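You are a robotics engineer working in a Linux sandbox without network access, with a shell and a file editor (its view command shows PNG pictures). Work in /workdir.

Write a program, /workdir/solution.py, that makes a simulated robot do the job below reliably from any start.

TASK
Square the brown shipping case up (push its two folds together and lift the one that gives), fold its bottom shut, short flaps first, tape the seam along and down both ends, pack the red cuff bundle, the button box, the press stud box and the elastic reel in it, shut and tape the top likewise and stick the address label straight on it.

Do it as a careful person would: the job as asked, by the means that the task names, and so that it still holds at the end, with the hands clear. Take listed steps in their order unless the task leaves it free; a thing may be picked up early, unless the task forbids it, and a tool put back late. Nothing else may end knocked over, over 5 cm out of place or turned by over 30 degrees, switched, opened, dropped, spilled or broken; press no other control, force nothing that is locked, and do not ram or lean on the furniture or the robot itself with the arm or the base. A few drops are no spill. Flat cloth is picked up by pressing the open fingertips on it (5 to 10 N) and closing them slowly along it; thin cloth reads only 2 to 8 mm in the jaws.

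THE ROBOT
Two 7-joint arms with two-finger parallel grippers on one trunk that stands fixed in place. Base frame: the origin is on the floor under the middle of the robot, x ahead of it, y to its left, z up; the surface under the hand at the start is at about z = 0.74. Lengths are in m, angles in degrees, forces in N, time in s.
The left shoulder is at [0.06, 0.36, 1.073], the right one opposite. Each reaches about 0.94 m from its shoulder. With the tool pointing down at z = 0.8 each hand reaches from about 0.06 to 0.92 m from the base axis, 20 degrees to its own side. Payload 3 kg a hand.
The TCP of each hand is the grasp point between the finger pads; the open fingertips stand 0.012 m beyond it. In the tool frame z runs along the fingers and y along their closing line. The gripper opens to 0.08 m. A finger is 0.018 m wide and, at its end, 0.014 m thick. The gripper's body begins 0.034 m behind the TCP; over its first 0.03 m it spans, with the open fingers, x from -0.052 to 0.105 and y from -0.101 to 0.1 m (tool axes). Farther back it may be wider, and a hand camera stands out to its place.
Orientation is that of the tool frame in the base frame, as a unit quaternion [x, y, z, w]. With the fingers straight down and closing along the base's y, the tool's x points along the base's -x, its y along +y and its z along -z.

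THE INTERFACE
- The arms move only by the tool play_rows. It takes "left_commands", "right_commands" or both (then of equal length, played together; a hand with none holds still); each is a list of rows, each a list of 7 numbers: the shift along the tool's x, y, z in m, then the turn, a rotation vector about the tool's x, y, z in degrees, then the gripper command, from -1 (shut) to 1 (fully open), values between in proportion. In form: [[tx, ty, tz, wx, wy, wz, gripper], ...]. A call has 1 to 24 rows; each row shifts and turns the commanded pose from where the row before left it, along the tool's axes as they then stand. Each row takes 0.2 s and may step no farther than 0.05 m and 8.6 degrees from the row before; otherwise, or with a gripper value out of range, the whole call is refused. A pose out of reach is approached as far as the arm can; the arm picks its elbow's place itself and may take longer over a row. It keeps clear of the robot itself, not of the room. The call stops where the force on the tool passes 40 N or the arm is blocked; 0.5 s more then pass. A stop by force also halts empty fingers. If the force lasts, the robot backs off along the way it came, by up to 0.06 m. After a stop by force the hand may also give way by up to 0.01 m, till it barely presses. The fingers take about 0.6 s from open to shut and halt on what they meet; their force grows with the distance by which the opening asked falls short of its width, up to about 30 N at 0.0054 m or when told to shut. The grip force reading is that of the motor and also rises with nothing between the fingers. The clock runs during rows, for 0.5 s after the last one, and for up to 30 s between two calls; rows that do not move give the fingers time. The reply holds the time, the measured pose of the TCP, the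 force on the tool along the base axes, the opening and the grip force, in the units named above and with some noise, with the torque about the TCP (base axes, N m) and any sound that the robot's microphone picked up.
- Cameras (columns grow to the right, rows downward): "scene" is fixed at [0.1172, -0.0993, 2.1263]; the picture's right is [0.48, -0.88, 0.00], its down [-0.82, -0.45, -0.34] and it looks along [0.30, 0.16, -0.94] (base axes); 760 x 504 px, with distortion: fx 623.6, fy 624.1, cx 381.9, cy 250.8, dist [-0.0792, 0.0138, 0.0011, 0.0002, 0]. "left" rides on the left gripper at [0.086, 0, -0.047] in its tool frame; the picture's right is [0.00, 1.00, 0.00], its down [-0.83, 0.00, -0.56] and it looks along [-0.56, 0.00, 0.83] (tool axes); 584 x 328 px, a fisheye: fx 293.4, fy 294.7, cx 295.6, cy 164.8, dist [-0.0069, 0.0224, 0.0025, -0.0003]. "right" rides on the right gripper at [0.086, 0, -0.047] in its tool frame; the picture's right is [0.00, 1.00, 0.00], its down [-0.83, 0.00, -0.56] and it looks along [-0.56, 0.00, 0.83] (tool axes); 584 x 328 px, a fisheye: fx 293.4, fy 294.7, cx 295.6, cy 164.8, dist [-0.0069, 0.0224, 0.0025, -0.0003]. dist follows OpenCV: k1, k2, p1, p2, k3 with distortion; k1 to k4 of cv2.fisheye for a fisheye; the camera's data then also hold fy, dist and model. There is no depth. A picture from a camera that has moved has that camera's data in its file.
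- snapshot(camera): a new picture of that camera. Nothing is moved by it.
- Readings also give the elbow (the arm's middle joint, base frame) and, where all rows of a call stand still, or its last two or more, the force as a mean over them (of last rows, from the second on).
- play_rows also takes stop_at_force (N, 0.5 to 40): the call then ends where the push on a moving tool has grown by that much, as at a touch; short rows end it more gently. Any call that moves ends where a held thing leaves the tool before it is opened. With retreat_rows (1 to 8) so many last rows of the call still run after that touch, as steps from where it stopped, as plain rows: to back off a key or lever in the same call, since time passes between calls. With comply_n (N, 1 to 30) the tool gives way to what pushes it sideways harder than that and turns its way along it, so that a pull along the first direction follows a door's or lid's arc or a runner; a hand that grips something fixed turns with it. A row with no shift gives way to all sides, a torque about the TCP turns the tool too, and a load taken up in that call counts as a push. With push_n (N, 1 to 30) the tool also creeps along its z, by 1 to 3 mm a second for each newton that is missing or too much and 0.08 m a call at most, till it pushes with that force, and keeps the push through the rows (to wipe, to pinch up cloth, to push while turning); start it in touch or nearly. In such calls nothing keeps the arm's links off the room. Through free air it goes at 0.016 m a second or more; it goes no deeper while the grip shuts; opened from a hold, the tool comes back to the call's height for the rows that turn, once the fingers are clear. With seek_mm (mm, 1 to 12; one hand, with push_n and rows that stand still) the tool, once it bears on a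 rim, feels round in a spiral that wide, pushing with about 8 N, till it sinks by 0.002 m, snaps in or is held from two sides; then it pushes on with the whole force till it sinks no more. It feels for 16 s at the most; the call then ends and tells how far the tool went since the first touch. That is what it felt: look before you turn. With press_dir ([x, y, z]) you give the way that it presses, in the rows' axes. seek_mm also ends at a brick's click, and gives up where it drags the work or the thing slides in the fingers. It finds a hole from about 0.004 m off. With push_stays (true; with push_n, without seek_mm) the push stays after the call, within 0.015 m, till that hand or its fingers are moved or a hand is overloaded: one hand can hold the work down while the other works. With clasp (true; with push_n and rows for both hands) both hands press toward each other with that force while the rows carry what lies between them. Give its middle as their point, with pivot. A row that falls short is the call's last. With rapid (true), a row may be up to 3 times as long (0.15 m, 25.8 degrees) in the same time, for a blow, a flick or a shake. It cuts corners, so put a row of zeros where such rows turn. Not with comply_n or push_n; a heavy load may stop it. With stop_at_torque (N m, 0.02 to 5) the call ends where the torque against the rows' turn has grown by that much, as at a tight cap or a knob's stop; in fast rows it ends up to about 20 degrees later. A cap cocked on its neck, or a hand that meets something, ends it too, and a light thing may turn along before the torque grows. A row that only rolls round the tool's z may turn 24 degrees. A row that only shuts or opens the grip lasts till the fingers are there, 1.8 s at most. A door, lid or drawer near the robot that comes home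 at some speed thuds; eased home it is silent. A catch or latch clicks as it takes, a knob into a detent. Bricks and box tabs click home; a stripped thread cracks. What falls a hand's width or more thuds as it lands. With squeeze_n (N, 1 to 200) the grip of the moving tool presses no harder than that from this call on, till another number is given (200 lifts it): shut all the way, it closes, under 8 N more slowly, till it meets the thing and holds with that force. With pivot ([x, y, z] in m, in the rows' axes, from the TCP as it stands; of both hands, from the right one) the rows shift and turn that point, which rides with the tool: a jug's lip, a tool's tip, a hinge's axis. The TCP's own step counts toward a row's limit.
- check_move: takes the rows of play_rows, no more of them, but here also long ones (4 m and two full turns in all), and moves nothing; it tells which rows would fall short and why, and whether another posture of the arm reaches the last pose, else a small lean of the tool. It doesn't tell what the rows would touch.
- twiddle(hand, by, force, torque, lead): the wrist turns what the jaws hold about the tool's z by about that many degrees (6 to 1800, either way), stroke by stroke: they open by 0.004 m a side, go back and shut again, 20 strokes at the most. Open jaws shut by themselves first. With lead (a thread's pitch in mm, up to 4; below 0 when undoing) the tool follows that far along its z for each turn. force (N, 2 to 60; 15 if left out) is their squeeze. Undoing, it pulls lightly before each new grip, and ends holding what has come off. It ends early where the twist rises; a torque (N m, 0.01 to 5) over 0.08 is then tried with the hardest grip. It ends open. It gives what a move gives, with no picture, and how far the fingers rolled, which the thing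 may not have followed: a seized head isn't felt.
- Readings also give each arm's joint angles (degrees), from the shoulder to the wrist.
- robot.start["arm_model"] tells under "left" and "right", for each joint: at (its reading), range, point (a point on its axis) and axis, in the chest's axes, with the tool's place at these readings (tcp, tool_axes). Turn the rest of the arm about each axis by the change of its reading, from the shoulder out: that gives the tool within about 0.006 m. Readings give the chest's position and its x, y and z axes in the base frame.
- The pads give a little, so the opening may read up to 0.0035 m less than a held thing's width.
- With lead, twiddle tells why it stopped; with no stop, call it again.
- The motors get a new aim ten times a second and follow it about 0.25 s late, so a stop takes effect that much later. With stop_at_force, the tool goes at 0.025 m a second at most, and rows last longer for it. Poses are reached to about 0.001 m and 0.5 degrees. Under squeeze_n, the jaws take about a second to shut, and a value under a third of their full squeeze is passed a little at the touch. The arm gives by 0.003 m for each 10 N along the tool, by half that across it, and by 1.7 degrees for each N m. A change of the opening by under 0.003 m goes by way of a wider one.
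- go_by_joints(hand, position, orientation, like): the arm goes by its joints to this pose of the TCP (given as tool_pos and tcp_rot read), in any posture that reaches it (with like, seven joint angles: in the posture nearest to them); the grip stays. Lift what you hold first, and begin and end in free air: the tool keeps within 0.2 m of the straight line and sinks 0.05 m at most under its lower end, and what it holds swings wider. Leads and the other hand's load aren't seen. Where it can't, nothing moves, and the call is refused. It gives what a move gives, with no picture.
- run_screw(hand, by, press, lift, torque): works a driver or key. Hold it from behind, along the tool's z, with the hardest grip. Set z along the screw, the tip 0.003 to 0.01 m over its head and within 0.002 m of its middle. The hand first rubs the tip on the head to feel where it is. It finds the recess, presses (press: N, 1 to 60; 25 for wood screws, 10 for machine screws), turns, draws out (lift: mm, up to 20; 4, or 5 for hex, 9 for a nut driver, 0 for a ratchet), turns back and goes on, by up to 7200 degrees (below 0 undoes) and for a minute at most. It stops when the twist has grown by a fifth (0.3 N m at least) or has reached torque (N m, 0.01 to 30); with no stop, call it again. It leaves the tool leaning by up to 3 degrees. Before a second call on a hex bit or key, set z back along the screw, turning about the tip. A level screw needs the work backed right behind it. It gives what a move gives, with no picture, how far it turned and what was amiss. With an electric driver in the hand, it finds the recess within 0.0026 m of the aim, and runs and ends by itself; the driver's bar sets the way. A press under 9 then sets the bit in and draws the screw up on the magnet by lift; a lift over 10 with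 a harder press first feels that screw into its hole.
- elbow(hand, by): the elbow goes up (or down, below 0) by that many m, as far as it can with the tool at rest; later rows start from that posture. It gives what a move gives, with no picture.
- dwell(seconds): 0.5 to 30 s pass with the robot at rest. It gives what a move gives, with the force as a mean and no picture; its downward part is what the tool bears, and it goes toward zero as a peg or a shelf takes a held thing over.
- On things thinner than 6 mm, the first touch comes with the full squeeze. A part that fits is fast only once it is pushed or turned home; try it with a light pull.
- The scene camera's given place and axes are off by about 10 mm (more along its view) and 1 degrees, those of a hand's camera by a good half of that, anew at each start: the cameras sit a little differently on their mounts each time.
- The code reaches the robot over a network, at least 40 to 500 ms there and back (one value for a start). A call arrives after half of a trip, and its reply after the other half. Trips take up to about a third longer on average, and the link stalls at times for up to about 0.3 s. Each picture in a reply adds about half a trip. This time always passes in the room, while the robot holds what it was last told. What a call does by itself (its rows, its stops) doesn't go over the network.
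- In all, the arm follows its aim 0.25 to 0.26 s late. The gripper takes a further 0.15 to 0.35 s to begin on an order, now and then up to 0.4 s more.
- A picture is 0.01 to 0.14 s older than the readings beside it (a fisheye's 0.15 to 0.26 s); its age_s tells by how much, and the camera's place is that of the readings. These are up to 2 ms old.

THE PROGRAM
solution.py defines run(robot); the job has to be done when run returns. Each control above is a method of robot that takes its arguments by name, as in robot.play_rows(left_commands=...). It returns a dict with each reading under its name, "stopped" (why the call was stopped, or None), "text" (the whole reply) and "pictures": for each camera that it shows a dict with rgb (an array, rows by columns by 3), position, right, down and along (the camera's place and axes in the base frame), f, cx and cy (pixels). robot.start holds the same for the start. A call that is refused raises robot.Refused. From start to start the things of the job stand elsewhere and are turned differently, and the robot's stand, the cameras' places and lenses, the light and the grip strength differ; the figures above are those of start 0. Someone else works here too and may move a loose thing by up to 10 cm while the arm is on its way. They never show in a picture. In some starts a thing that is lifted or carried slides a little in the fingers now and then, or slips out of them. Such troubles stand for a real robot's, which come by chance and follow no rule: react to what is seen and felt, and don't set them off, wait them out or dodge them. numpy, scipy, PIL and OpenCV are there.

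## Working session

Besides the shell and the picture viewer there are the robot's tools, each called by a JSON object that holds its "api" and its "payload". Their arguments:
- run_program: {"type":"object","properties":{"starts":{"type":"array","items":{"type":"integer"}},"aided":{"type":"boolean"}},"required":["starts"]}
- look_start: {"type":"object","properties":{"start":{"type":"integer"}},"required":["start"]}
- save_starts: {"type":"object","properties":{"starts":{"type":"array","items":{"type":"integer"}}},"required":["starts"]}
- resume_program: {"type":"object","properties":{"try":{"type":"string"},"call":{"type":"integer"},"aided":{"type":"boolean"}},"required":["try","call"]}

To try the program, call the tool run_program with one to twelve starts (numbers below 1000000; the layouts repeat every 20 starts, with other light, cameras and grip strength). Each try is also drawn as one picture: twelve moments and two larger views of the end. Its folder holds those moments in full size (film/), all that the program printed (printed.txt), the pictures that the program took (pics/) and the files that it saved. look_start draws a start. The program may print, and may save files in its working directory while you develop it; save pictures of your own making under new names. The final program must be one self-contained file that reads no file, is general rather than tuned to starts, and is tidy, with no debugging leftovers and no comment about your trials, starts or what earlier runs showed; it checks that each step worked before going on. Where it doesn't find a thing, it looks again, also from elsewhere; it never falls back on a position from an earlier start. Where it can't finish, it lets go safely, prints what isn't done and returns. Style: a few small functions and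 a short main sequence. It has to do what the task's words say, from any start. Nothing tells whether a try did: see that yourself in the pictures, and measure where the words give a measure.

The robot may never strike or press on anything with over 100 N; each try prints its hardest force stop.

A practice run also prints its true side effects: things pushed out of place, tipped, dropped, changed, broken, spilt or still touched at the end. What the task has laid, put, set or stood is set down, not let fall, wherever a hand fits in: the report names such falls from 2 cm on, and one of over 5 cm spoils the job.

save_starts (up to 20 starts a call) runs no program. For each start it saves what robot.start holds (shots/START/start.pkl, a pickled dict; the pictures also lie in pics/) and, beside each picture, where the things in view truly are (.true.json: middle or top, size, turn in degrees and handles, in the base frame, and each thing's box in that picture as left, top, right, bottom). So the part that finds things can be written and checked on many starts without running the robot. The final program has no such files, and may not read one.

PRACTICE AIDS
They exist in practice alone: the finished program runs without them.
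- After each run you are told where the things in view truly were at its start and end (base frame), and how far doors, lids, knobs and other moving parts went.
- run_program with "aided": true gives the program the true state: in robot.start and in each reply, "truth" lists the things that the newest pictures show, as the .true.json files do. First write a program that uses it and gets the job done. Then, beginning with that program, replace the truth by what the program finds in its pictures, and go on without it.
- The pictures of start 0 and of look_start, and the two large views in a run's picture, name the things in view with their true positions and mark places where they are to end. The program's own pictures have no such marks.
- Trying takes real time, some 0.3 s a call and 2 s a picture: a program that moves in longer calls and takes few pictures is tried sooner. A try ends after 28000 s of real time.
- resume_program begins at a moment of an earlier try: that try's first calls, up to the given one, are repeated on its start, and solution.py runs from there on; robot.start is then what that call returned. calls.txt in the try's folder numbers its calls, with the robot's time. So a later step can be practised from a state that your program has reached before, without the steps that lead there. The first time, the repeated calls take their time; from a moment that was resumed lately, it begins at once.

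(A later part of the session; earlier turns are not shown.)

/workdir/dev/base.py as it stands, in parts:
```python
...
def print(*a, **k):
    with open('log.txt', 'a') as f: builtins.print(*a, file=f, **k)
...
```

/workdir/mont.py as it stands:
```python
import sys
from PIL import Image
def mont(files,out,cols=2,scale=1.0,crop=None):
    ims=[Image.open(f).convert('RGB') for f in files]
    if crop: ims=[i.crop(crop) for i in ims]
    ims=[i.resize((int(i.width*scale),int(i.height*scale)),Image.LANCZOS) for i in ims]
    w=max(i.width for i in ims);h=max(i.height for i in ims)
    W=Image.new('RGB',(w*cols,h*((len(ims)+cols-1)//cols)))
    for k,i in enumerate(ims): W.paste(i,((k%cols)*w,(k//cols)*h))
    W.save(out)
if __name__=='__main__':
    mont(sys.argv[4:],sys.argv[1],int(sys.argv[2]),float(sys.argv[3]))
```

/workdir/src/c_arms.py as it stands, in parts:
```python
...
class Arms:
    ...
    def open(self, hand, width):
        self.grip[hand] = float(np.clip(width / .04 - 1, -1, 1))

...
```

```bash
cd /workdir; cat src/g_job.py
```

```text
# ---------------------------------------------------------------- squaring up

RIM = np.mgrid[-.11:.261:.037, -.125:.126:.05, .01:.02:.02].reshape(3, -1).T


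def opening(flat):
    return joined(at_folds(flat, 0, -.012, .1), at_folds(flat, 0, -.012), at_folds(flat, 52, 0))


def flat_spot(bench, yaws, effort, moves):
    """Where the flat case should lie for moves(frame); it stays where it is if that will do."""
    flat, options = bench.place[FLAT], []
    for dx, dy, yaw in itertools.product(np.arange(-6, 7) * .02, np.arange(-6, 7) * .02, [yaw_of(flat), *yaws]):
        frame = spot(flat[0, 3] + dx, flat[1, 3] + dy, yaw)
        distance, angle = apart(frame, flat)
        if put(frame, brick((-.11, .11), (-.05, .05), (0,)))[:, 0].min() > bench.edge:
            options.append((frame, effort * ((distance + angle > 1e-3) + 5 * distance + angle / 100), moves(frame), put(frame, RIM)))
    frame, score = best(options, bench.obstacles())
    check(score > -18, 'there is no room to open the case')
    return frame


def slide_clear(bench):
    """Drags the flat case to where the hands can get at its folds."""
    arms, flat, press = bench.arms, bench.place[FLAT], shift(.075, 0, .022) @ leaning(0)
    drag = flat_spot(bench, [], 5, lambda frame: [opening(frame)])[:3, 3] - flat[:3, 3]
    if np.linalg.norm(drag) > .01:
        arms.open('right', .08)
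        arms.park('left')
        arms.swing({'right': [flat @ press]})
        arms.go('right', lifted(flat @ press, .12))
        flat = bench.confirm(FLAT, 'right')
        arms.go('right', lifted(flat @ press, .02))
        check(arms.go('right', lifted(flat @ press, -.008), stop_at_force=3), 'the flat case is not there')
        arms.go('right', *[arms.aim['right']] * 5, shift(drag) @ arms.aim['right'], step=.009, push_n=8)
        arms.trust('right')
        arms.by('right', .2 * UP)
        bench.place[FLAT] = refit(arms.look('right'), FLAT, shift(drag) @ flat)[0]


def open_case(bench):
    """Pushes the two folds together and lifts the right one; between the hands the case is slid to a handy spot."""
    arms = bench.arms
    slide_clear(bench)
    goal = flat_spot(bench, (-105, -90, -75), 1.5, lambda frame: [at_folds(frame, 42, 0), {'right': entering(frame, 20)}])
    arms.grip = dict.fromkeys(HANDS, -1.)
    arms.swing(joined(opening(bench.place[FLAT]), at_folds(goal, 52, 0)))
    arms.move(at_folds(bench.place[FLAT], 0, -.012, .14))
    flat = bench.confirm(FLAT, *HANDS)
    arms.move(at_folds(flat, 2, -.012, .03))
    check(not arms.move(at_folds(flat, 2, -.012), stop_at_force=8), 'a fingertip came down on something')
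    arms.go('left', *at_folds(flat, 2, 0)['left'], step=.004)
    check(arms.go('right', *at_folds(flat, 2, .02)['right'], step=.003, stop_at_force=4), 'the folds are not where I saw them')
    slack = (inv(flat) @ arms.aim['right'])[0, 3] - (inv(flat) @ at_folds(flat, 2, 0)['right'][0])[0, 3]

    def work(frames, steps, **options):
        arms.move(joined(*[at_folds(frame, angle, squeeze, 0, slack) for frame in frames for angle, squeeze in steps]), **options)
    work([flat], [(2, .01)], step=.003)
    work([flat], [(7, .01), (12, .008), (22, .004), (32, .002), (42, .001)], step=.006)
    work(blend(flat, goal, count(flat, goal, .007, 1.5)), [(42, .001)], step=.015)
    bench.place[FLAT] = goal
    work([goal], [(52, .0005)], step=.006)
    arms.wait(6)
    work([goal], [(42, 0), (32, 0), (22, -.001), (17, -.012)], step=.006)
    arms.move(at_folds(goal, 17, -.02, .17))
    x, tint = fit(arms.look(*HANDS), card, lambda x: case_solids(lying(spot(*x[:3]), x[3]), INVERTED, x[3], 0, 0),
                  vec(*planar(goal), 20), (.004, .004, 2, 4))
    bench.place[FLAT], bench.skew = spot(*x[:3]), x[3]
    check(tint > .4 and bench.skew > 13, 'the case did not open')


def stand_case(bench):
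    """Takes the opened case by a bottom flap and stands it up, bottom upward; the hand keeps holding it."""
    arms, flat, skew = bench.arms, bench.place[FLAT], bench.skew
    swept = np.vstack([case_solids(skewed(np.eye(4), a), INVERTED, a, 0, 0)[0] for a in (17, 60, 100, 136)])

    def moves(held):
        return [{'right': entering(flat, skew)[:2] + rolling(flat, skew, skewed(held, skew))[::3]},
                {'left': [lifted(squaring(held, 15, .03), .2), *[squaring(held, a) for a in (15, 60, 100, 136)]]}]
    bench.case = flat
    held = bench.spot_for(moves, (-105, -90, -75, -60), swept, stay=False, clasped=False)
    entry, way = entering(flat, skew), rolling(flat, skew, skewed(held, skew))
    arms.open('right', .05)
    arms.park('left')
    arms.swing({'right': entry + way})
    arms.go('right', *entry[:2])
    arms.go('right', *entry[2:], step=.01)
    check(.0015 < arms.jaws('right', 0) < .012, 'the fingers missed the flap')
    arms.go('right', *way[1:], step=.015, swivel=4)
    check(arms.gap('right') > .0015, 'the case slipped from the fingers')
    check(arms.by('right', -.03 * UP, step=.004, stop_at_force=5), 'the case did not come to stand')
    arms.by('right', -.002 * UP)
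    bench.case = skewed(held, skew)
    bench.sought.remove(FLAT)


def square_case(bench):
    """Bends the walls' creases well past square, since card springs back."""
    arms, held = bench.arms, bench.case @ inv(skewed(np.eye(4), bench.skew))
    if arms.grip['right'] > -1:
        arms.park('left')
        bench.pinch('right', bench.case @ pinching(INVERTED, bench.skew, -.04), [])
    way = [squaring(held, angle) for angle in np.linspace(bench.skew, 136, 14)]
    start = squaring(held, bench.skew, .02)
    outside = shift(-.07 * held[:3, 0]) @ start
    arms.open('left', 0)
    arms.swing({'left': [outside, start, *way]})
    arms.go('left', outside, start, step=.03)
    arms.go('left', *way, step=.01)
    arms.wait(5)
    arms.go('left', *[squaring(held, angle) for angle in (120, 100, 85, 70)], step=.01)
    arms.by('left', -.06 * held[:3, 0] + .15 * UP)
    arms.by('right', .012 * UP, step=.004, still=5)
    arms.by('right', -.03 * UP, step=.004, stop_at_force=3)
    bench.case, bench.skew = skewed(held, 88), 88
    bench.unpinch('right')
    bench.find_case()
    check(abs(bench.skew - 90) < 15, 'the case is not square')


# ---------------------------------------------------------------- flaps

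FOLDS = {SHORT: (143, 83, 30), LONG: (92, 40, 20)}


def make_room_for_flaps(bench):
    top = bench.top
    parts = [(pair, sparse(way)) for pair in (LONG, SHORT) for way in (fold_way(top, pair, -75, *FOLDS[pair][:2]), spread_way(top, pair, 0, -115))]

    def moves(frame):
        stow = [{'left': [lifted(frame @ stowing(item), .17), frame @ stowing(item)]} for item in ITEMS if top == UPRIGHT]
        return [joined(viewing(frame, pair, top), paired(frame, pair, way)) for pair, way in parts] + stow
    bench.settle(moves, range(-90, 90, 15), np.vstack(case_solids(np.eye(4), top, 90, -110, -115)))


def spread(bench, pair, angle, seconds):
    """Bends two opposite flaps outward."""
    arms, top = bench.arms, bench.top
    arms.grip = dict.fromkeys(HANDS, -1.)
    bench.find_case(pair, lambda frame: paired(frame, pair, sparse(spread_way(top, pair, 0, angle))))
    over, down, out, back = (paired(bench.case, pair, part) for part in spread_way(top, pair, bench.flaps[pair], angle))
    arms.move(over)
    arms.move(down, step=.015)
    arms.move(out, step=.008)
    arms.wait(seconds)
    arms.move(back, step=.015)
    bench.flaps[pair] = .56 * angle


def fold(bench, pair):
    """Folds two opposite flaps in and holds them so that their creases set; the short ones go well past level."""
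    arms, top, (last, rest, seconds) = bench.arms, bench.top, FOLDS[pair]

    def way():
        return fold_way(top, pair, min(bench.flaps[pair] - 10, -12), last, rest)
    arms.grip = dict.fromkeys(HANDS, -1. if pair == SHORT else 1.)
    bench.find_case(pair, lambda frame: paired(frame, pair, sparse(way())))
    down, up, inward, back = (paired(bench.case, pair, part) for part in way())
    arms.move(down, step=.03)
    arms.move(up, step=.007)
    check(not arms.move(inward, step=.005, stop_at_force=24), 'the flaps jam')
    arms.wait(seconds)
    arms.move(back, step=.01)
    bench.flaps[pair] = rest


def turn_over(bench):
    arms = bench.arms

    def roll(frame, way, off=0):
        return joined(flipping(frame, way, [0], .088, off), flipping(frame, way, range(0, 181, 10), .18, off),
                      flipping(frame, way, [180], .105, off))

    def moves(frame, way):
        ends = flipping(frame, way, [0], .088, .03), flipping(frame, way, range(0, 181, 30), .18, 0), flipping(frame, way, [180], .09, .03)
        return [joined(viewing(frame, LONG, bench.top), *ends)]
    load = np.vstack(bench.outline(np.eye(4)))
    way = 1
    bench.settle(lambda frame: moves(frame, way), range(-45, 46, 15), load)
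    bench.find_case(LONG, lambda frame: moves(frame, way)[0])
    case = bench.case
    bench.clasp(flipping(case, way, [0], .2, .03), flipping(case, way, [0], .088, .018), flipping(case, way, [0], .088, -.0055))
    arms.move(roll(case, way, -.0055), step=.015, swivel=5)
    arms.move(flipping(case, way, [180], .0905, -.0055), step=.003)
    bench.top, bench.flaps = UPRIGHT, {SHORT: 0, LONG: 0}
    arms.move(flipping(case, way, [180], .0905, .02), step=.005)
    arms.move(flipping(case, way, [180], .3, .06))


# ---------------------------------------------------------------- taping

def tape(bench):
    """Fetches the gun, tapes the seam along and down both ends, and puts the gun back."""
    arms, top = bench.arms, bench.top

    def carry(frame):
        grip = bench.place[GUN] @ GUN_ROLLER @ GUN_GRIP
        high = lifted(grip, top + .27)
        return [grip, high, *[frame @ T @ GUN_GRIP for T in taping(top)], high]

    def moves(frame):
        (ahead, rim), way = (frame @ T for T in holding(top)), carry(frame)
        return [{'right': way[1:]}, {'left': [ahead, ahead, rim, rim, rim], 'right': [way[k] for k in (3, 4, 5, 6, 7)]}]
    bench.settle(moves, range(-195, -89, 15), np.vstack(bench.outline(np.eye(4))))
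    bench.find_case()
    arms.park('left')
    arms.open('right', .052)
    arms.swing({'right': carry(bench.case)})
    arms.go('right', lifted(carry(bench.case)[0], .2))
    bench.confirm(GUN, 'right')
    arms.go('right', lifted(carry(bench.case)[0], .08))
    bench.confirm(GUN, 'right')
    grip, high, entry, ready, *_, leave, _ = carry(bench.case)
    arms.go('right', lifted(grip, .025))
    arms.go('right', grip, step=.005)
    check(abs(arms.jaws('right', 0) - .022) < .003, 'the fingers missed the handle of the tape gun')
    try:
        arms.by('right', .03 * UP, step=.005)
        arms.go('right', high, step=.03)
        arms.go('right', entry, ready, step=.03, swivel=5)
        run_gun(bench)
    finally:
        arms.rise('left')
        if arms.gap('right') > .01:
            arms.go('right', lifted(arms.aim['right'], max(0, high[2, 3] - arms.aim['right'][2, 3])), high, lifted(grip, .02), step=.035, swivel=6)
            arms.go('right', lifted(grip, -.004), step=.004, stop_at_force=3)
            arms.jaws('right', .052)
            arms.by('right', .1 * UP)
    bench.flaps = {SHORT: 90, LONG: 90}


def run_gun(bench):
    """The left hand holds the case down; the tape is heard ripping off the roll wherever the roller presses it on."""
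    arms, case, top, grip = bench.arms, bench.case, bench.top, GUN_GRIP
    ahead, rim = (case @ T for T in holding(top))

    def roll(*places, step=.005):
        arms.go('right', *[case @ gun_on(top, *place) @ grip for place in places], step=step, swivel=2.5)

    def heard(word):
        return arms.heard.count(word)
    arms.open('left', .08)
    arms.swing({'left': [ahead, rim]})
    arms.go('left', lifted(ahead, .08))
    arms.go('left', ahead, step=.008)
    check(arms.press('left', -UP, 20, .012)[1] > 10, 'the case is not under my hand')

    arms.heard = []
    roll((0, FIRST_LEAN, -TAIL, .003))
    off = .003 - arms.press('right', case[:3, 0], 6, .012, lambda: heard('rip'))[0]
    for jab in (.004, .007, .01):
        if not heard('rip'):
            roll((0, FIRST_LEAN, -TAIL, off + .006), (0, FIRST_LEAN, -TAIL, off - jab), (0, FIRST_LEAN, -TAIL, off), step=.02)
    roll((0, FIRST_LEAN, -TAIL, off), (0, FIRST_LEAN, -.005, off), (0, FIRST_LEAN, 0, 0))
    first = heard('rip')
    roll((30, 21, 0, .003), (60, 18, 0, .003), (90, TOP_LEAN, -.106, .003))
    off = .003 - arms.press('right', -UP, 9, .014)[0]
    roll((90, TOP_LEAN, -.04, off))

    arms.by('left', .03 * UP, step=.008)
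    arms.go('left', shift(.03 * case[:3, 0] - .1 * case[:3, 1]) @ lifted(ahead, .05), lifted(rim, .06), lifted(rim, .012))
    arms.go('left', lifted(rim, .002), step=.005)
    arms.press('left', -UP, 18, .012)
    roll((90, TOP_LEAN, .108, off))
    seam = heard('rip') - first
    grip = shift(-off - .003, 0, 0) @ grip
    roll(*[(slope, np.interp(slope, [90, 180], [TOP_LEAN, LAST_LEAN]), 0, 0) for slope in (91, 105, 120, 135, 150, 165, 180)], (180, LAST_LEAN, .006, 0), step=.008)
    off = -arms.press('right', -case[:3, 0], 6, .009)[0]
    roll((180, LAST_LEAN, TAIL, off))
    last = heard('rip') - first - seam
    arms.heard = []
    roll((180, 52, TAIL, off / 2), step=.009)
    for lean in (47, 43, 39, CUT_LEAN):
        if not heard('snap'):
            roll((180, lean, TAIL, off / 2), step=.009)
    roll((180, CUT_LEAN + 5, TAIL, .025), step=.009)
    arms.go('right', case @ taping(top)[-1] @ grip, step=.03, swivel=5)
    log('rips', first, seam, last, 'snaps', heard('snap'))


# ---------------------------------------------------------------- packing and labelling

def pack(bench, item):
    arms, (width, *_) = bench.arms, ITEMS[item]
    drop = bench.case @ stowing(item)

    def way(yaw):
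        grip = bench.place[item] @ turn(UP, yaw) @ picking(item)
        return [lifted(grip, .2), grip, lifted(grip, .2), lifted(drop, .17), drop]
    yaws = range(0, 360, 30 if item is REEL else 180)
    yaw = best([(yaw, 0, [{'left': way(yaw)[:2]}], NOTHING) for yaw in yaws], [])[0]
    arms.open('left', width + .016)
    arms.swing({'left': way(yaw)[:2]})
    arms.go('left', lifted(way(yaw)[1], .08))
    bench.confirm(item, 'left')
    _, grip, high, over, _ = way(yaw)
    arms.go('left', lifted(grip, .035))
    check(not arms.go('left', grip, step=.006, stop_at_force=5), 'the fingers came down on something')
    check(abs(arms.jaws('left', 0) - width) < .005, f'the fingers missed the {item.name}')
    arms.go('left', high, step=.025)
    arms.swing({'left': [over, drop]})
    arms.go('left', lifted(drop, .03), step=.025)
    arms.go('left', lifted(drop, -.006), step=.004, stop_at_force=3)
    arms.jaws('left', width + .007)
    bench.sought.remove(item)
    del bench.place[item]
    arms.by('left', .17 * UP, step=.025)


def label(bench):
    """The right hand lays the label on one top flap; the left presses it on while the right lets go."""
    arms = bench.arms

    def target(frame):
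        return frame @ shift(0, .037 * side, UPRIGHT)

    def fetch(frame):
        nip = bench.place[LABEL] @ nipping(-.057, .075, 40, roll)
        out = bench.place[LABEL] @ nipping(-.077, .09, 40, roll)
        return [nip @ shift(0, 0, -.05), nip, out, lifted(out, .17), *[target(frame) @ T for T in laying(roll)]]

    def moves(frame):
        return [{'right': fetch(frame)[3:]}, {'left': [lifted(target(frame) @ on_top(.03, 0, 45), up) for up in (.2, 0)]}]
    side, roll = 1, -90
    bench.settle(moves, range(15, 136, 15), np.vstack(bench.outline(np.eye(4))))
    bench.find_case()
    arms.park('left')
    arms.open('right', .03)
    arms.swing({'right': fetch(bench.case)})
    arms.go('right', fetch(bench.case)[0])
    bench.confirm(LABEL, 'right')
    before, nip, out, high, over, *lay = fetch(bench.case)
    arms.go('right', before, nip, step=.008)
    arms.jaws('right', 0)
    arms.go('right', out, step=.004)
    arms.go('right', high, step=.015)
    arms.go('right', over, step=.025, swivel=5)
    arms.go('right', *lay, step=.006, swivel=3)
    place = target(bench.case)
    arms.open('left', .03)
    arms.swing({'left': [place @ on_top(.03, 0, 45)]})
    for x in (.038, .002, -.038):
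        arms.go('left', place @ on_top(x, .03, 45))
        arms.go('left', place @ on_top(x, .002, 45), step=.007)
        arms.press('left', -UP, 9, .009)
        if x == .002:
            arms.jaws('right', .008)
            arms.by('right', -.04 * place[:3, 0], step=.004)
            arms.by('right', -.08 * place[:3, 0] + .1 * UP)
        arms.by('left', .03 * UP, step=.01)
    arms.rise(*HANDS)


# ---------------------------------------------------------------- the job

def steps():
    shut = [('fold the short flaps', fold, SHORT), ('fold the long flaps', fold, LONG), ('tape the seam', tape)]
    return [('find the things', Bench.survey), ('open the case', open_case), ('stand the case up', stand_case), ('square the case', square_case),
            ('move the case', make_room_for_flaps), ('spread the long flaps', spread, LONG, -105, 1), *shut,
            ('turn the case over', turn_over), ('move the case', make_room_for_flaps),
            ('spread the long flaps', spread, LONG, -118, 15), ('spread the short flaps', spread, SHORT, -112, 2),
            ('park', lambda bench: (bench.find_case(), bench.arms.park('right'))),
            *[('pack the ' + item.name, pack, item) for item in ITEMS], *shut, ('stick the label on', label)]
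```

```bash
cd /workdir; ls runs/047_start55 runs/047_start55/film; ls runs/047_start55/pics | grep png | tr '\n' ' '; cat runs/047_start55/log.txt | tail -60
```

```text
runs/047_start55:
calls.txt
cases.pkl
film
film.png
joints.pkl
log.txt
pics
printed.txt
solution.py
states.pkl
trace.txt

runs/047_start55/film:
00_0s.png
01_39s.png
02_63s.png
03_88s.png
04_119s.png
05_145s.png
06_188s.png
07_245s.png
08_314s.png
09_391s.png
10_457s.png
11_514s.png
000_left.png 000_right.png 000_scene.png 007_left.png 008_right.png 012_left.png 013_right.png 016_left.png 017_right.png 024_left.png 025_right.png 042_left.png 043_right.png 080_left.png 081_right.png 098_left.png 099_right.png 111_left.png 112_right.png 126_left.png 127_right.png 139_left.png 140_right.png 152_left.png 153_right.png 159_right.png 162_right.png 243_left.png 244_right.png 256_left.png 257_right.png 268_scene.png #0 find the things (call 0, t 0)
#1 open the case (call 15, t 15)
  best of 130: [   0.5239    0.0449 -100.5   ] 16 cpu 0
  best of 533: [   0.5439    0.0449 -100.5   ] 14 cpu 0
  refit shipping case tint 0.94 [-0.0002 -0.     -0.5   ]
#2 stand the case up (call 35, t 70)
  best of 250: [   0.558     0.0223 -105.    ] 10 cpu 0
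#3 square the case (call 46, t 97)
  REFUSED 59 go_by_joints it found no way there; nothing moved left [0.56 0.13 1.15] [ 20.  -2.   5. 109.   0.  73. -65.] [-5.7, 5.1, -1.5, 116.2, 55.9, 87.6, -125.4]
  case [   0.5625    0.033  -105.375 ] skew 88 flaps 3 1 moved 9 err [-0.6109  2.3953] -0.4 |  rw=89.2
#4 move the case (call 64, t 138)
  best of 692: [ 0.598   0.0223 45.    ] 11 cpu 2
  best of 16: ('right', 180, 180, 180) 15 cpu 0
#5 spread the long flaps (call 72, t 160)
  REFUSED 74 go_by_joints it found no way there; nothing moved left [0.52 0.1  1.15] [  2.  -6.  27. 112.   3.  73. -17.] [-2.8, -20.6, -4.4, 130.1, -1.6, 70.3, -6.7]
  case [ 0.598   0.0204 44.25  ] skew 86 flaps 1 2 moved 2 err [ 0.3331 -1.8078] -0.8 |  baw=92.4
#6 fold the short flaps (call 84, t 181)
  case [ 0.5961  0.0248 44.4375] skew 90 flaps -3 -39 moved 5 err [ 1.3791 -0.9146] 0.4 |  babof=-55.8 fbof=-57.2 lw=88.2
#7 fold the long flaps (call 96, t 236)
  case [ 0.5999  0.022  44.8125] skew 90 flaps 108 -58 moved 5 err [ 0.2799 -4.5069] -0.2 |  babof=-55.7 fbof=-57 rbof=83.4 lbof=82.5 baw=90.5
#8 tape the seam (call 107, t 282)
  best of 472: [   0.638     0.0623 -180.    ] 10 cpu 2
  case [ 0.6021  0.0203 45.4688] skew 90 flaps 108 53 moved 3 err [ 0.5776 -2.325 ] 0.5 |  fbof=45.5 babof=48.3 rbof=87 lbof=86.7 baw=90.3
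  case [  0.6417   0.0617 179.7188] skew 90 flaps 108 45 moved 4 err [-4.7515  0.2892] -0.3 |  fbof=44.4 babof=46.8 lbof=86.7 rbof=86.6 baw=90 batf=1.9
  refit tape gun tint 1.00 [ 0.0011 -0.      0.    ]
  refit tape gun tint 0.98 [-0.0006  0.0003 -0.    ]
rips 0 7 1 snaps 0
#9 turn the case over (call 202, t 454)
  best of 382: [ 0.638   0.0626 15.    ] 12 cpu 1
  case [   0.6417    0.0623 -178.5938] skew 90 flaps 82 77 moved 1 err [-3.2567 -0.2326] 0.4 |  fbof=90.3 babof=90.2 lbof=90 rbof=90 baw=90.2
  case [ 0.6386  0.0613 14.25  ] skew 90 flaps 82 78 moved 1 err [ 2.4981 -0.8279] -0.8 |  fbof=90.3 babof=90.1 lbof=90 rbof=90 baw=90.2
end 229 513.3 grip 0.1 0.1
```

```bash
cd /workdir; python3 mont.py /tmp/m.png 2 1.4 runs/047_start55/pics/243_left.png runs/047_start55/pics/244_right.png runs/047_start55/pics/256_left.png runs/047_start55/pics/257_right.png; cat runs/047_start55/printed.txt | head; sed -n '/^13[0-9] /,/^20[3-9] /p' runs/047_start55/trace.txt | cut -c1-230 | head -90
```

```text
130 snap right ['spy_look:1331']   case [0.637, 0.139, 0.866] 180.0 90; fbof=44.4 baw=90 babof=46.8 rbof=86.6 batf=1.9
  refit tape gun tint 1.00 [ 0.0011 -0.      0.    ]
131 320s tape:1128 r [ 0.574 -0.402  0.832] F[-0.8 -0.4  0.4] T0.03 g0.0521 m36
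132 321s spy_look:1331<confirm:811 r [ 0.573 -0.401  0.832] F[ 1.1  0.3 -0.6] T0.03 g0.0521 m36
133 snap right ['spy_look:1331']   case [0.637, 0.139, 0.866] 180.0 90; fbof=44.4 baw=90 batf=1.9 rbof=86.6 babof=46.8
  refit tape gun tint 0.98 [-0.0006  0.0003 -0.    ]
134 323s tape:1131 r [ 0.573 -0.4    0.777] F[-0.1  1.1  0. ] T0.07 g0.0521 m38
135 324s tape:1132 r [ 0.573 -0.399  0.756] F[-0.9 -0.5  3.2] T0.11 g0.0521 m39
136 327s jaws:430<tape:1133 r [ 0.572 -0.4    0.756] F[ 0.  -0.5  4.9] T0.02 g0.0221 m39
137 329s tape:1135 r [ 0.572 -0.401  0.785] F[ 0.2  0.1 -3.8] T0.31 g0.0221 m37
138 332s tape:1136 r [ 0.571 -0.399  1.201] F[ 0.7  0.1 -5.3] T0.28 g0.0221 m59
139 338s tape:1137 r [0.741 0.056 1.204] F[ 0.3 -0.2 -4. ] T0.25 g0.0219 m65
140 340s tape:1137 r [0.74  0.077 1.055] F[-0.6 -0.3 -4.2] T0.17 g0.0219 m55
141 342s by_joints:459<swing:472 l [0.571 0.062 1.11 ] F[-0.4  0.3  0.7] T0.04 g0.0794 m50
142 343s run_gun:1161<tape:1138 l [0.57  0.06  1.015] F[-0.1 -0.4  1.2] T0.01 g0.0794 m45
143 346s run_gun:1162<tape:1138 l [0.572 0.061 0.937] F[ 0.4  0.3 10.6] T0.03 g0.0787 m44
144 347s wait:434<press:441 l [0.572 0.061 0.937] F[-0.3  0.1 10.2] T0.03 g0.0787 m44 r [0.74  0.076 1.055] F[-0.1 -0.8 -4.6] T0.18 g0.0219 m55
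145 348s press:445<run_gun:1163 l [0.572 0.06  0.935] F[ 1.5 -0.1 12.3] T0.05 g0.0787 m44
146 350s press:445<run_gun:1163 l [0.572 0.061 0.933] F[ 1.   0.3 14.3] T0.13 g0.0783 m44
147 351s press:445<run_gun:1163 l [0.572 0.06  0.933] F[-2.7  1.  19.8] T0.20 g0.0784 m44
148 353s press:445<run_gun:1163 l [0.572 0.059 0.933] F[-0.4  0.9 23.5] T0.24 g0.0784 m44
149 354s roll:1155<run_gun:1166 r [0.722 0.075 1.056] F[ 1.1 -0.4 -4.3] T0.10 g0.0219 m58
150 356s wait:434<press:441 l [0.572 0.059 0.933] F[-1.7  0.4 24.1] T0.20 g0.0784 m44 r [0.722 0.075 1.055] F[ 2.1 -0.2 -4.4] T0.13 g0.0219 m58
151 357s press:445<run_gun:1167 r [0.721 0.075 1.055] F[ 3.3  0.  -3.5] T0.33 g0.022 m58
152 358s press:445<run_gun:1167 r [0.719 0.074 1.055] F[ 6.2  1.4 -3.6] T0.57 g0.022 m59
153 360s press:445<run_gun:1167 r [0.718 0.074 1.056] F[ 6.   0.5 -3.4] T0.67 g0.022 m59
154 361s press:445<run_gun:1167 r [0.718 0.074 1.056] F[ 6.3  0.6 -3.3] T0.69 g0.022 m59
155 363s press:445<run_gun:1167 r [0.716 0.074 1.056] F[ 5.9  0.4 -3.3] T0.73 g0.022 m59
156 364s press:445<run_gun:1167 r [0.715 0.074 1.056] F[ 6.5  0.4 -2.4] T0.75 g0.0221 m60
157 366s press:445<run_gun:1167 r [0.715 0.074 1.056] F[ 5.4  0.2 -2.6] T0.75 g0.0221 m60
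158 367s press:445<run_gun:1167 r [0.714 0.074 1.056] F[ 6.7  0.  -3.7] T0.74 g0.0221 m60
159 368s press:445<run_gun:1167 r [0.714 0.074 1.056] F[ 6.2  1.2 -4.2] T0.78 g0.0221 m60
160 370s press:445<run_gun:1167 r [0.713 0.074 1.056] F[ 6.7 -0.2 -3.8] T0.79 g0.0224 m60
161 371s roll:1155<run_gun:1170 r [0.711 0.074 1.056] F[ 4.8 -1.1 -3. ] T0.49 g0.0228 m60
162 372s roll:1155<run_gun:1170 r [0.71  0.075 1.057] F[ 3.6 -0.1 -2.5] T0.36 g0.0229 m60
163 374s roll:1155<run_gun:1170 r [0.709 0.073 1.056] F[ 3.2 -0.1 -2. ] T0.32 g0.0231 m61
164 377s roll:1155<run_gun:1171 r [0.719 0.074 1.105] F[-0.2  0.2 -3.7] T0.23 g0.0219 m63
165 379s roll:1155<run_gun:1173 r [0.729 0.075 1.125] F[ 0.8 -0.3 -4.3] T0.18 g0.0219 m62
166 380s wait:434<press:441 l [0.572 0.059 0.933] F[-0.5 -0.3 23.4] T0.18 g0.0789 m44 r [0.73  0.076 1.125] F[ 0.2  0.4 -4.6] T0.16 g0.0219 m62
167 382s press:445<run_gun:1174 r [0.729 0.075 1.123] F[2.7 0.7 0.3] T0.22 g0.0219 m62 heard: rip
168 383s press:445<run_gun:1174 r [0.73  0.075 1.121] F[ 2.8 -0.3 -1.7] T0.54 g0.0219 m61
169 385s press:445<run_gun:1174 r [0.73  0.075 1.119] F[ 3.2  0.9 -0.6] T0.66 g0.0219 m61
170 386s press:445<run_gun:1174 r [0.731 0.075 1.119] F[3.3 0.1 2.1] T0.60 g0.0219 m61
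171 388s press:445<run_gun:1174 r [0.731 0.075 1.117] F[4.4 0.2 3.2] T0.71 g0.0221 m61
172 391s roll:1155<run_gun:1175 r [0.662 0.076 1.119] F[0.9 0.2 5.6] T0.53 g0.025 m72 heard: rip
173 392s run_gun:1177<tape:1138 l [0.572 0.062 0.95 ] F[ 0.6  0.6 -0.5] T0.08 g0.0793 m44
174 396s run_gun:1178<tape:1138 l [0.642 0.13  0.944] F[-0.3  0.4  0.2] T0.02 g0.0793 m60
175 397s run_gun:1179<tape:1138 l [0.643 0.129 0.934] F[ 0.2 -0.2  0.6] T0.07 g0.0794 m60
176 399s wait:434<press:441 l [0.643 0.129 0.934] F[ 0.3 -1.1  0.8] T0.02 g0.0794 m60 r [0.662 0.076 1.119] F[0.7 0.4 6.1] T0.44 g0.0251 m72
177 400s press:445<run_gun:1180 l [0.643 0.129 0.934] F[ 0.3 -0.1  4.6] T0.08 g0.0796 m60
178 402s press:445<run_gun:1180 l [0.643 0.129 0.934] F[-2.4  0.5  8.7] T0.10 g0.0796 m60
179 403s press:445<run_gun:1180 l [0.643 0.129 0.934] F[-0.1 -1.1 13.7] T0.19 g0.0796 m60
180 404s press:445<run_gun:1180 l [0.643 0.129 0.934] F[ 0.   1.2 18. ] T0.25 g0.0796 m60
181 410s roll:1155<run_gun:1181 r [0.543 0.075 1.118] F[2.3 0.3 8.2] T0.76 g0.0251 m53 heard: rip, rip, rip, rip
182 412s roll:1155<run_gun:1181 r [0.513 0.075 1.119] F[ 1.5 -0.9  7.3] T0.62 g0.0251 m48 heard: rip
183 417s roll:1155<run_gun:1184 r [0.36  0.077 1.033] F[-2.6  0.5  3. ] T0.70 g0.0223 m23 heard: rip
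184 420s roll:1155<run_gun:1184 r [0.332 0.077 0.979] F[-7.8  0.   4.2] T0.72 g0.0226 m20
185 421s wait:434<press:441 l [0.643 0.129 0.934] F[-0.7 -0.9 19.5] T0.30 g0.0796 m60 r [0.332 0.077 0.979] F[-7.6 -0.3  3.8] T0.75 g0.0226 m20
186 422s press:445<run_gun:1185 r [0.333 0.077 0.979] F[-10.7  -0.3   3.9] T0.48 g0.0226 m21
187 424s press:445<run_gun:1185 r [0.334 0.078 0.978] F[-12.   -0.7   5.4] T0.64 g0.0226 m21
188 425s press:445<run_gun:1185 r [0.335 0.078 0.978] F[-13.   -0.4   6.2] T0.64 g0.0226 m21
189 428s roll:1155<run_gun:1186 r [0.342 0.076 0.934] F[ 0.  -0.3  3.1] T1.13 g0.0282 m24
190 431s roll:1155<run_gun:1189 r [0.389 0.076 1.011] F[0.5 0.5 3. ] T0.99 g0.0301 m27 heard: rip
191 432s roll:1155<run_gun:1192 r [0.402 0.077 1.023] F[-1.4  0.3  7.1] T1.36 g0.0304 m29 heard: rip
192 433s roll:1155<run_gun:1192 r [0.413 0.076 1.03 ] F[-0.9  0.2  7.9] T1.51 g0.031 m31
193 434s roll:1155<run_gun:1192 r [0.423 0.076 1.038] F[-0.5  0.4  7.1] T1.57 g0.0316 m32
194 435s roll:1155<run_gun:1192 r [0.432 0.076 1.043] F[-1.9  0.6 10.1] T1.76 g0.0318 m34 heard: rip
195 436s roll:1155<run_gun:1193 r [0.393 0.076 1.033] F[0.1 0.3 4.8] T1.19 g0.032 m28 heard: rip
196 438s run_gun:1194<tape:1138 r [0.446 0.078 1.203] F[ 1.   0.  -3.5] T0.19 g0.0218 m41 heard: rip
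rips 0 7 1 snaps 0
197 440s rise:452<tape:1140 l [0.641 0.131 1.111] F[ 0.2  0.4 -0.7] T0.07 g0.0798 m66
198 446s tape:1142 r [ 0.568 -0.402  1.136] F[ 0.  -0.2 -4.4] T0.30 g0.0218 m50 heard: snap
199 449s tape:1142 r [ 0.568 -0.397  0.776] F[ 0.1 -0.1 -4. ] T0.29 g0.0218 m37
200 450s tape:1143 r [ 0.568 -0.4    0.768] F[ 0.5 -0.3 -3. ] T0.13 g0.0218 m37 stopped in row 4 (right hand): the force on the tool changed by as much as was asked; the commanded pose now lies on the row's line, as far along as t
201 452s jaws:430<tape:1144 r [ 0.568 -0.4    0.768] F[ 0.5  0.1 -0.4] T0.02 g0.0519 m37
202 454s tape:1145 r [ 0.569 -0.401  0.865] F[ 0.5  0.5 -0.5] T0.04 g0.0519 m35
#9 turn the case over (call 202, t 454)
  best of 382: [ 0.638   0.0626 15.    ] 12 cpu 1
203 457s rise:452<swing:470 r [ 0.567 -0.4    1.11 ] F[ 0.1 -0.5 -0.6] T0.03 g0.0519 m47
```

View /tmp/m.png

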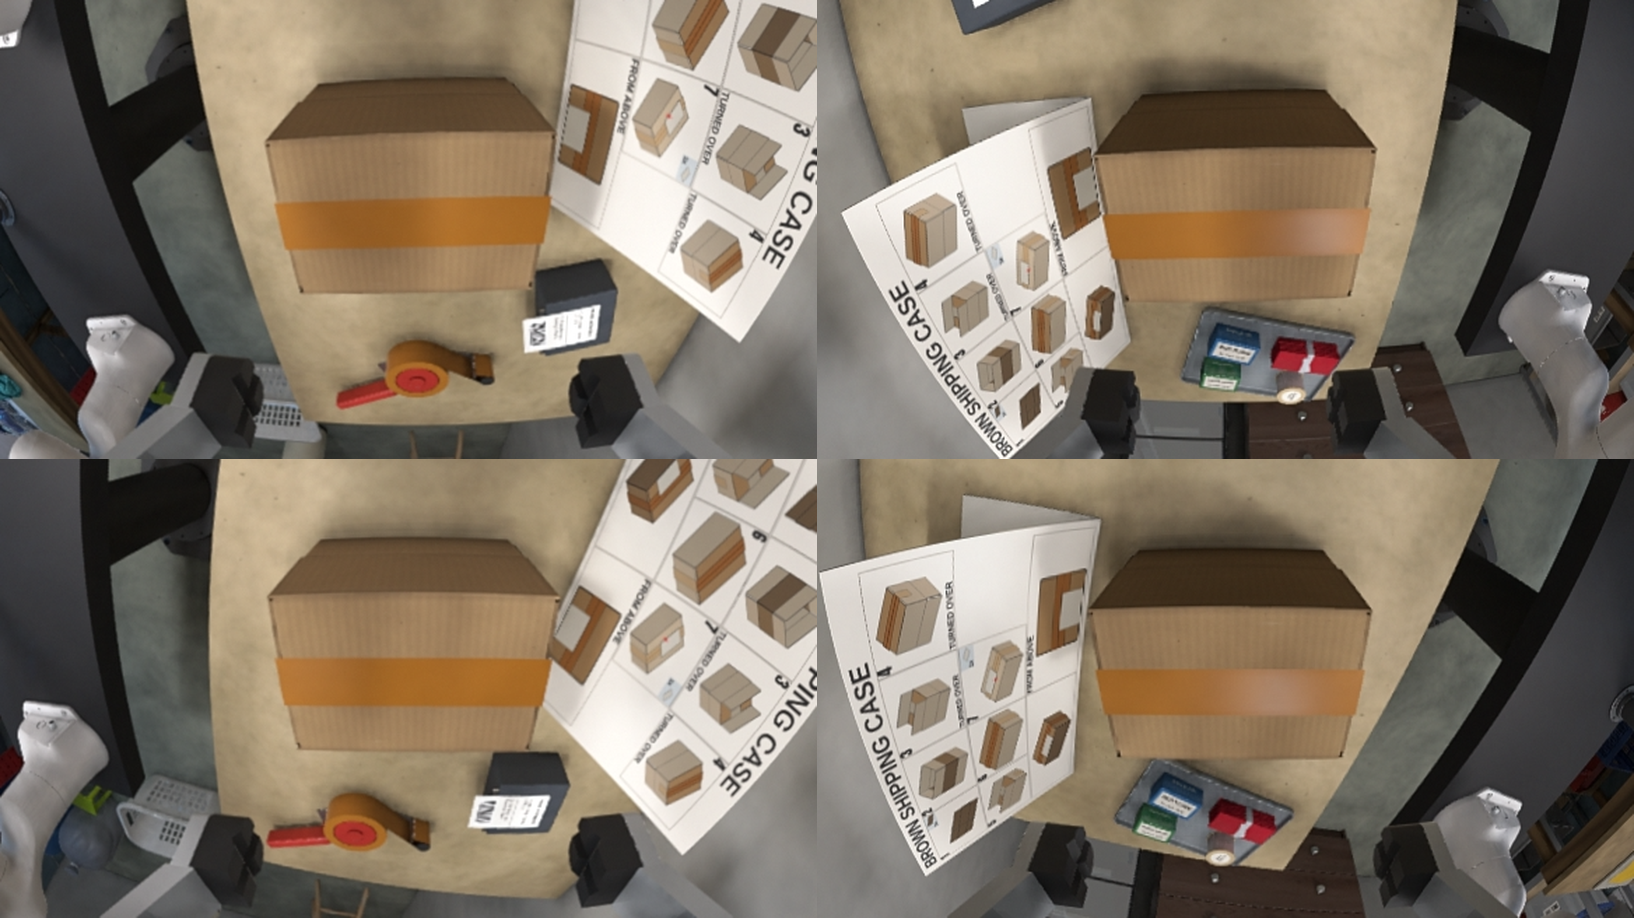

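```bash
cd /workdir; python3 -c "
from PIL import Image
for r in ('047_start55','047_start40'):
    im=Image.open(f'runs/{r}/film.png'); print(im.size)
    import glob
    print([ (f,Image.open(f).size) for f in sorted(glob.glob(f'runs/{r}/film/*'))][-3:])
"; cat runs/047_start55/calls.txt | tail -5
```

```text
(1280, 1000)
[('runs/047_start55/film/09_391s.png', (640, 400)), ('runs/047_start55/film/10_457s.png', (640, 400)), ('runs/047_start55/film/11_514s.png', (640, 400))]
(1280, 1000)
[('runs/047_start40/film/09_380s.png', (640, 400)), ('runs/047_start40/film/10_470s.png', (640, 400)), ('runs/047_start40/film/11_532s.png', (640, 400))]
224 507.4 s play_rows
225 509.1 s play_rows
226 510.9 s play_rows
227 513.3 s play_rows
228 513.4 s snapshot
```

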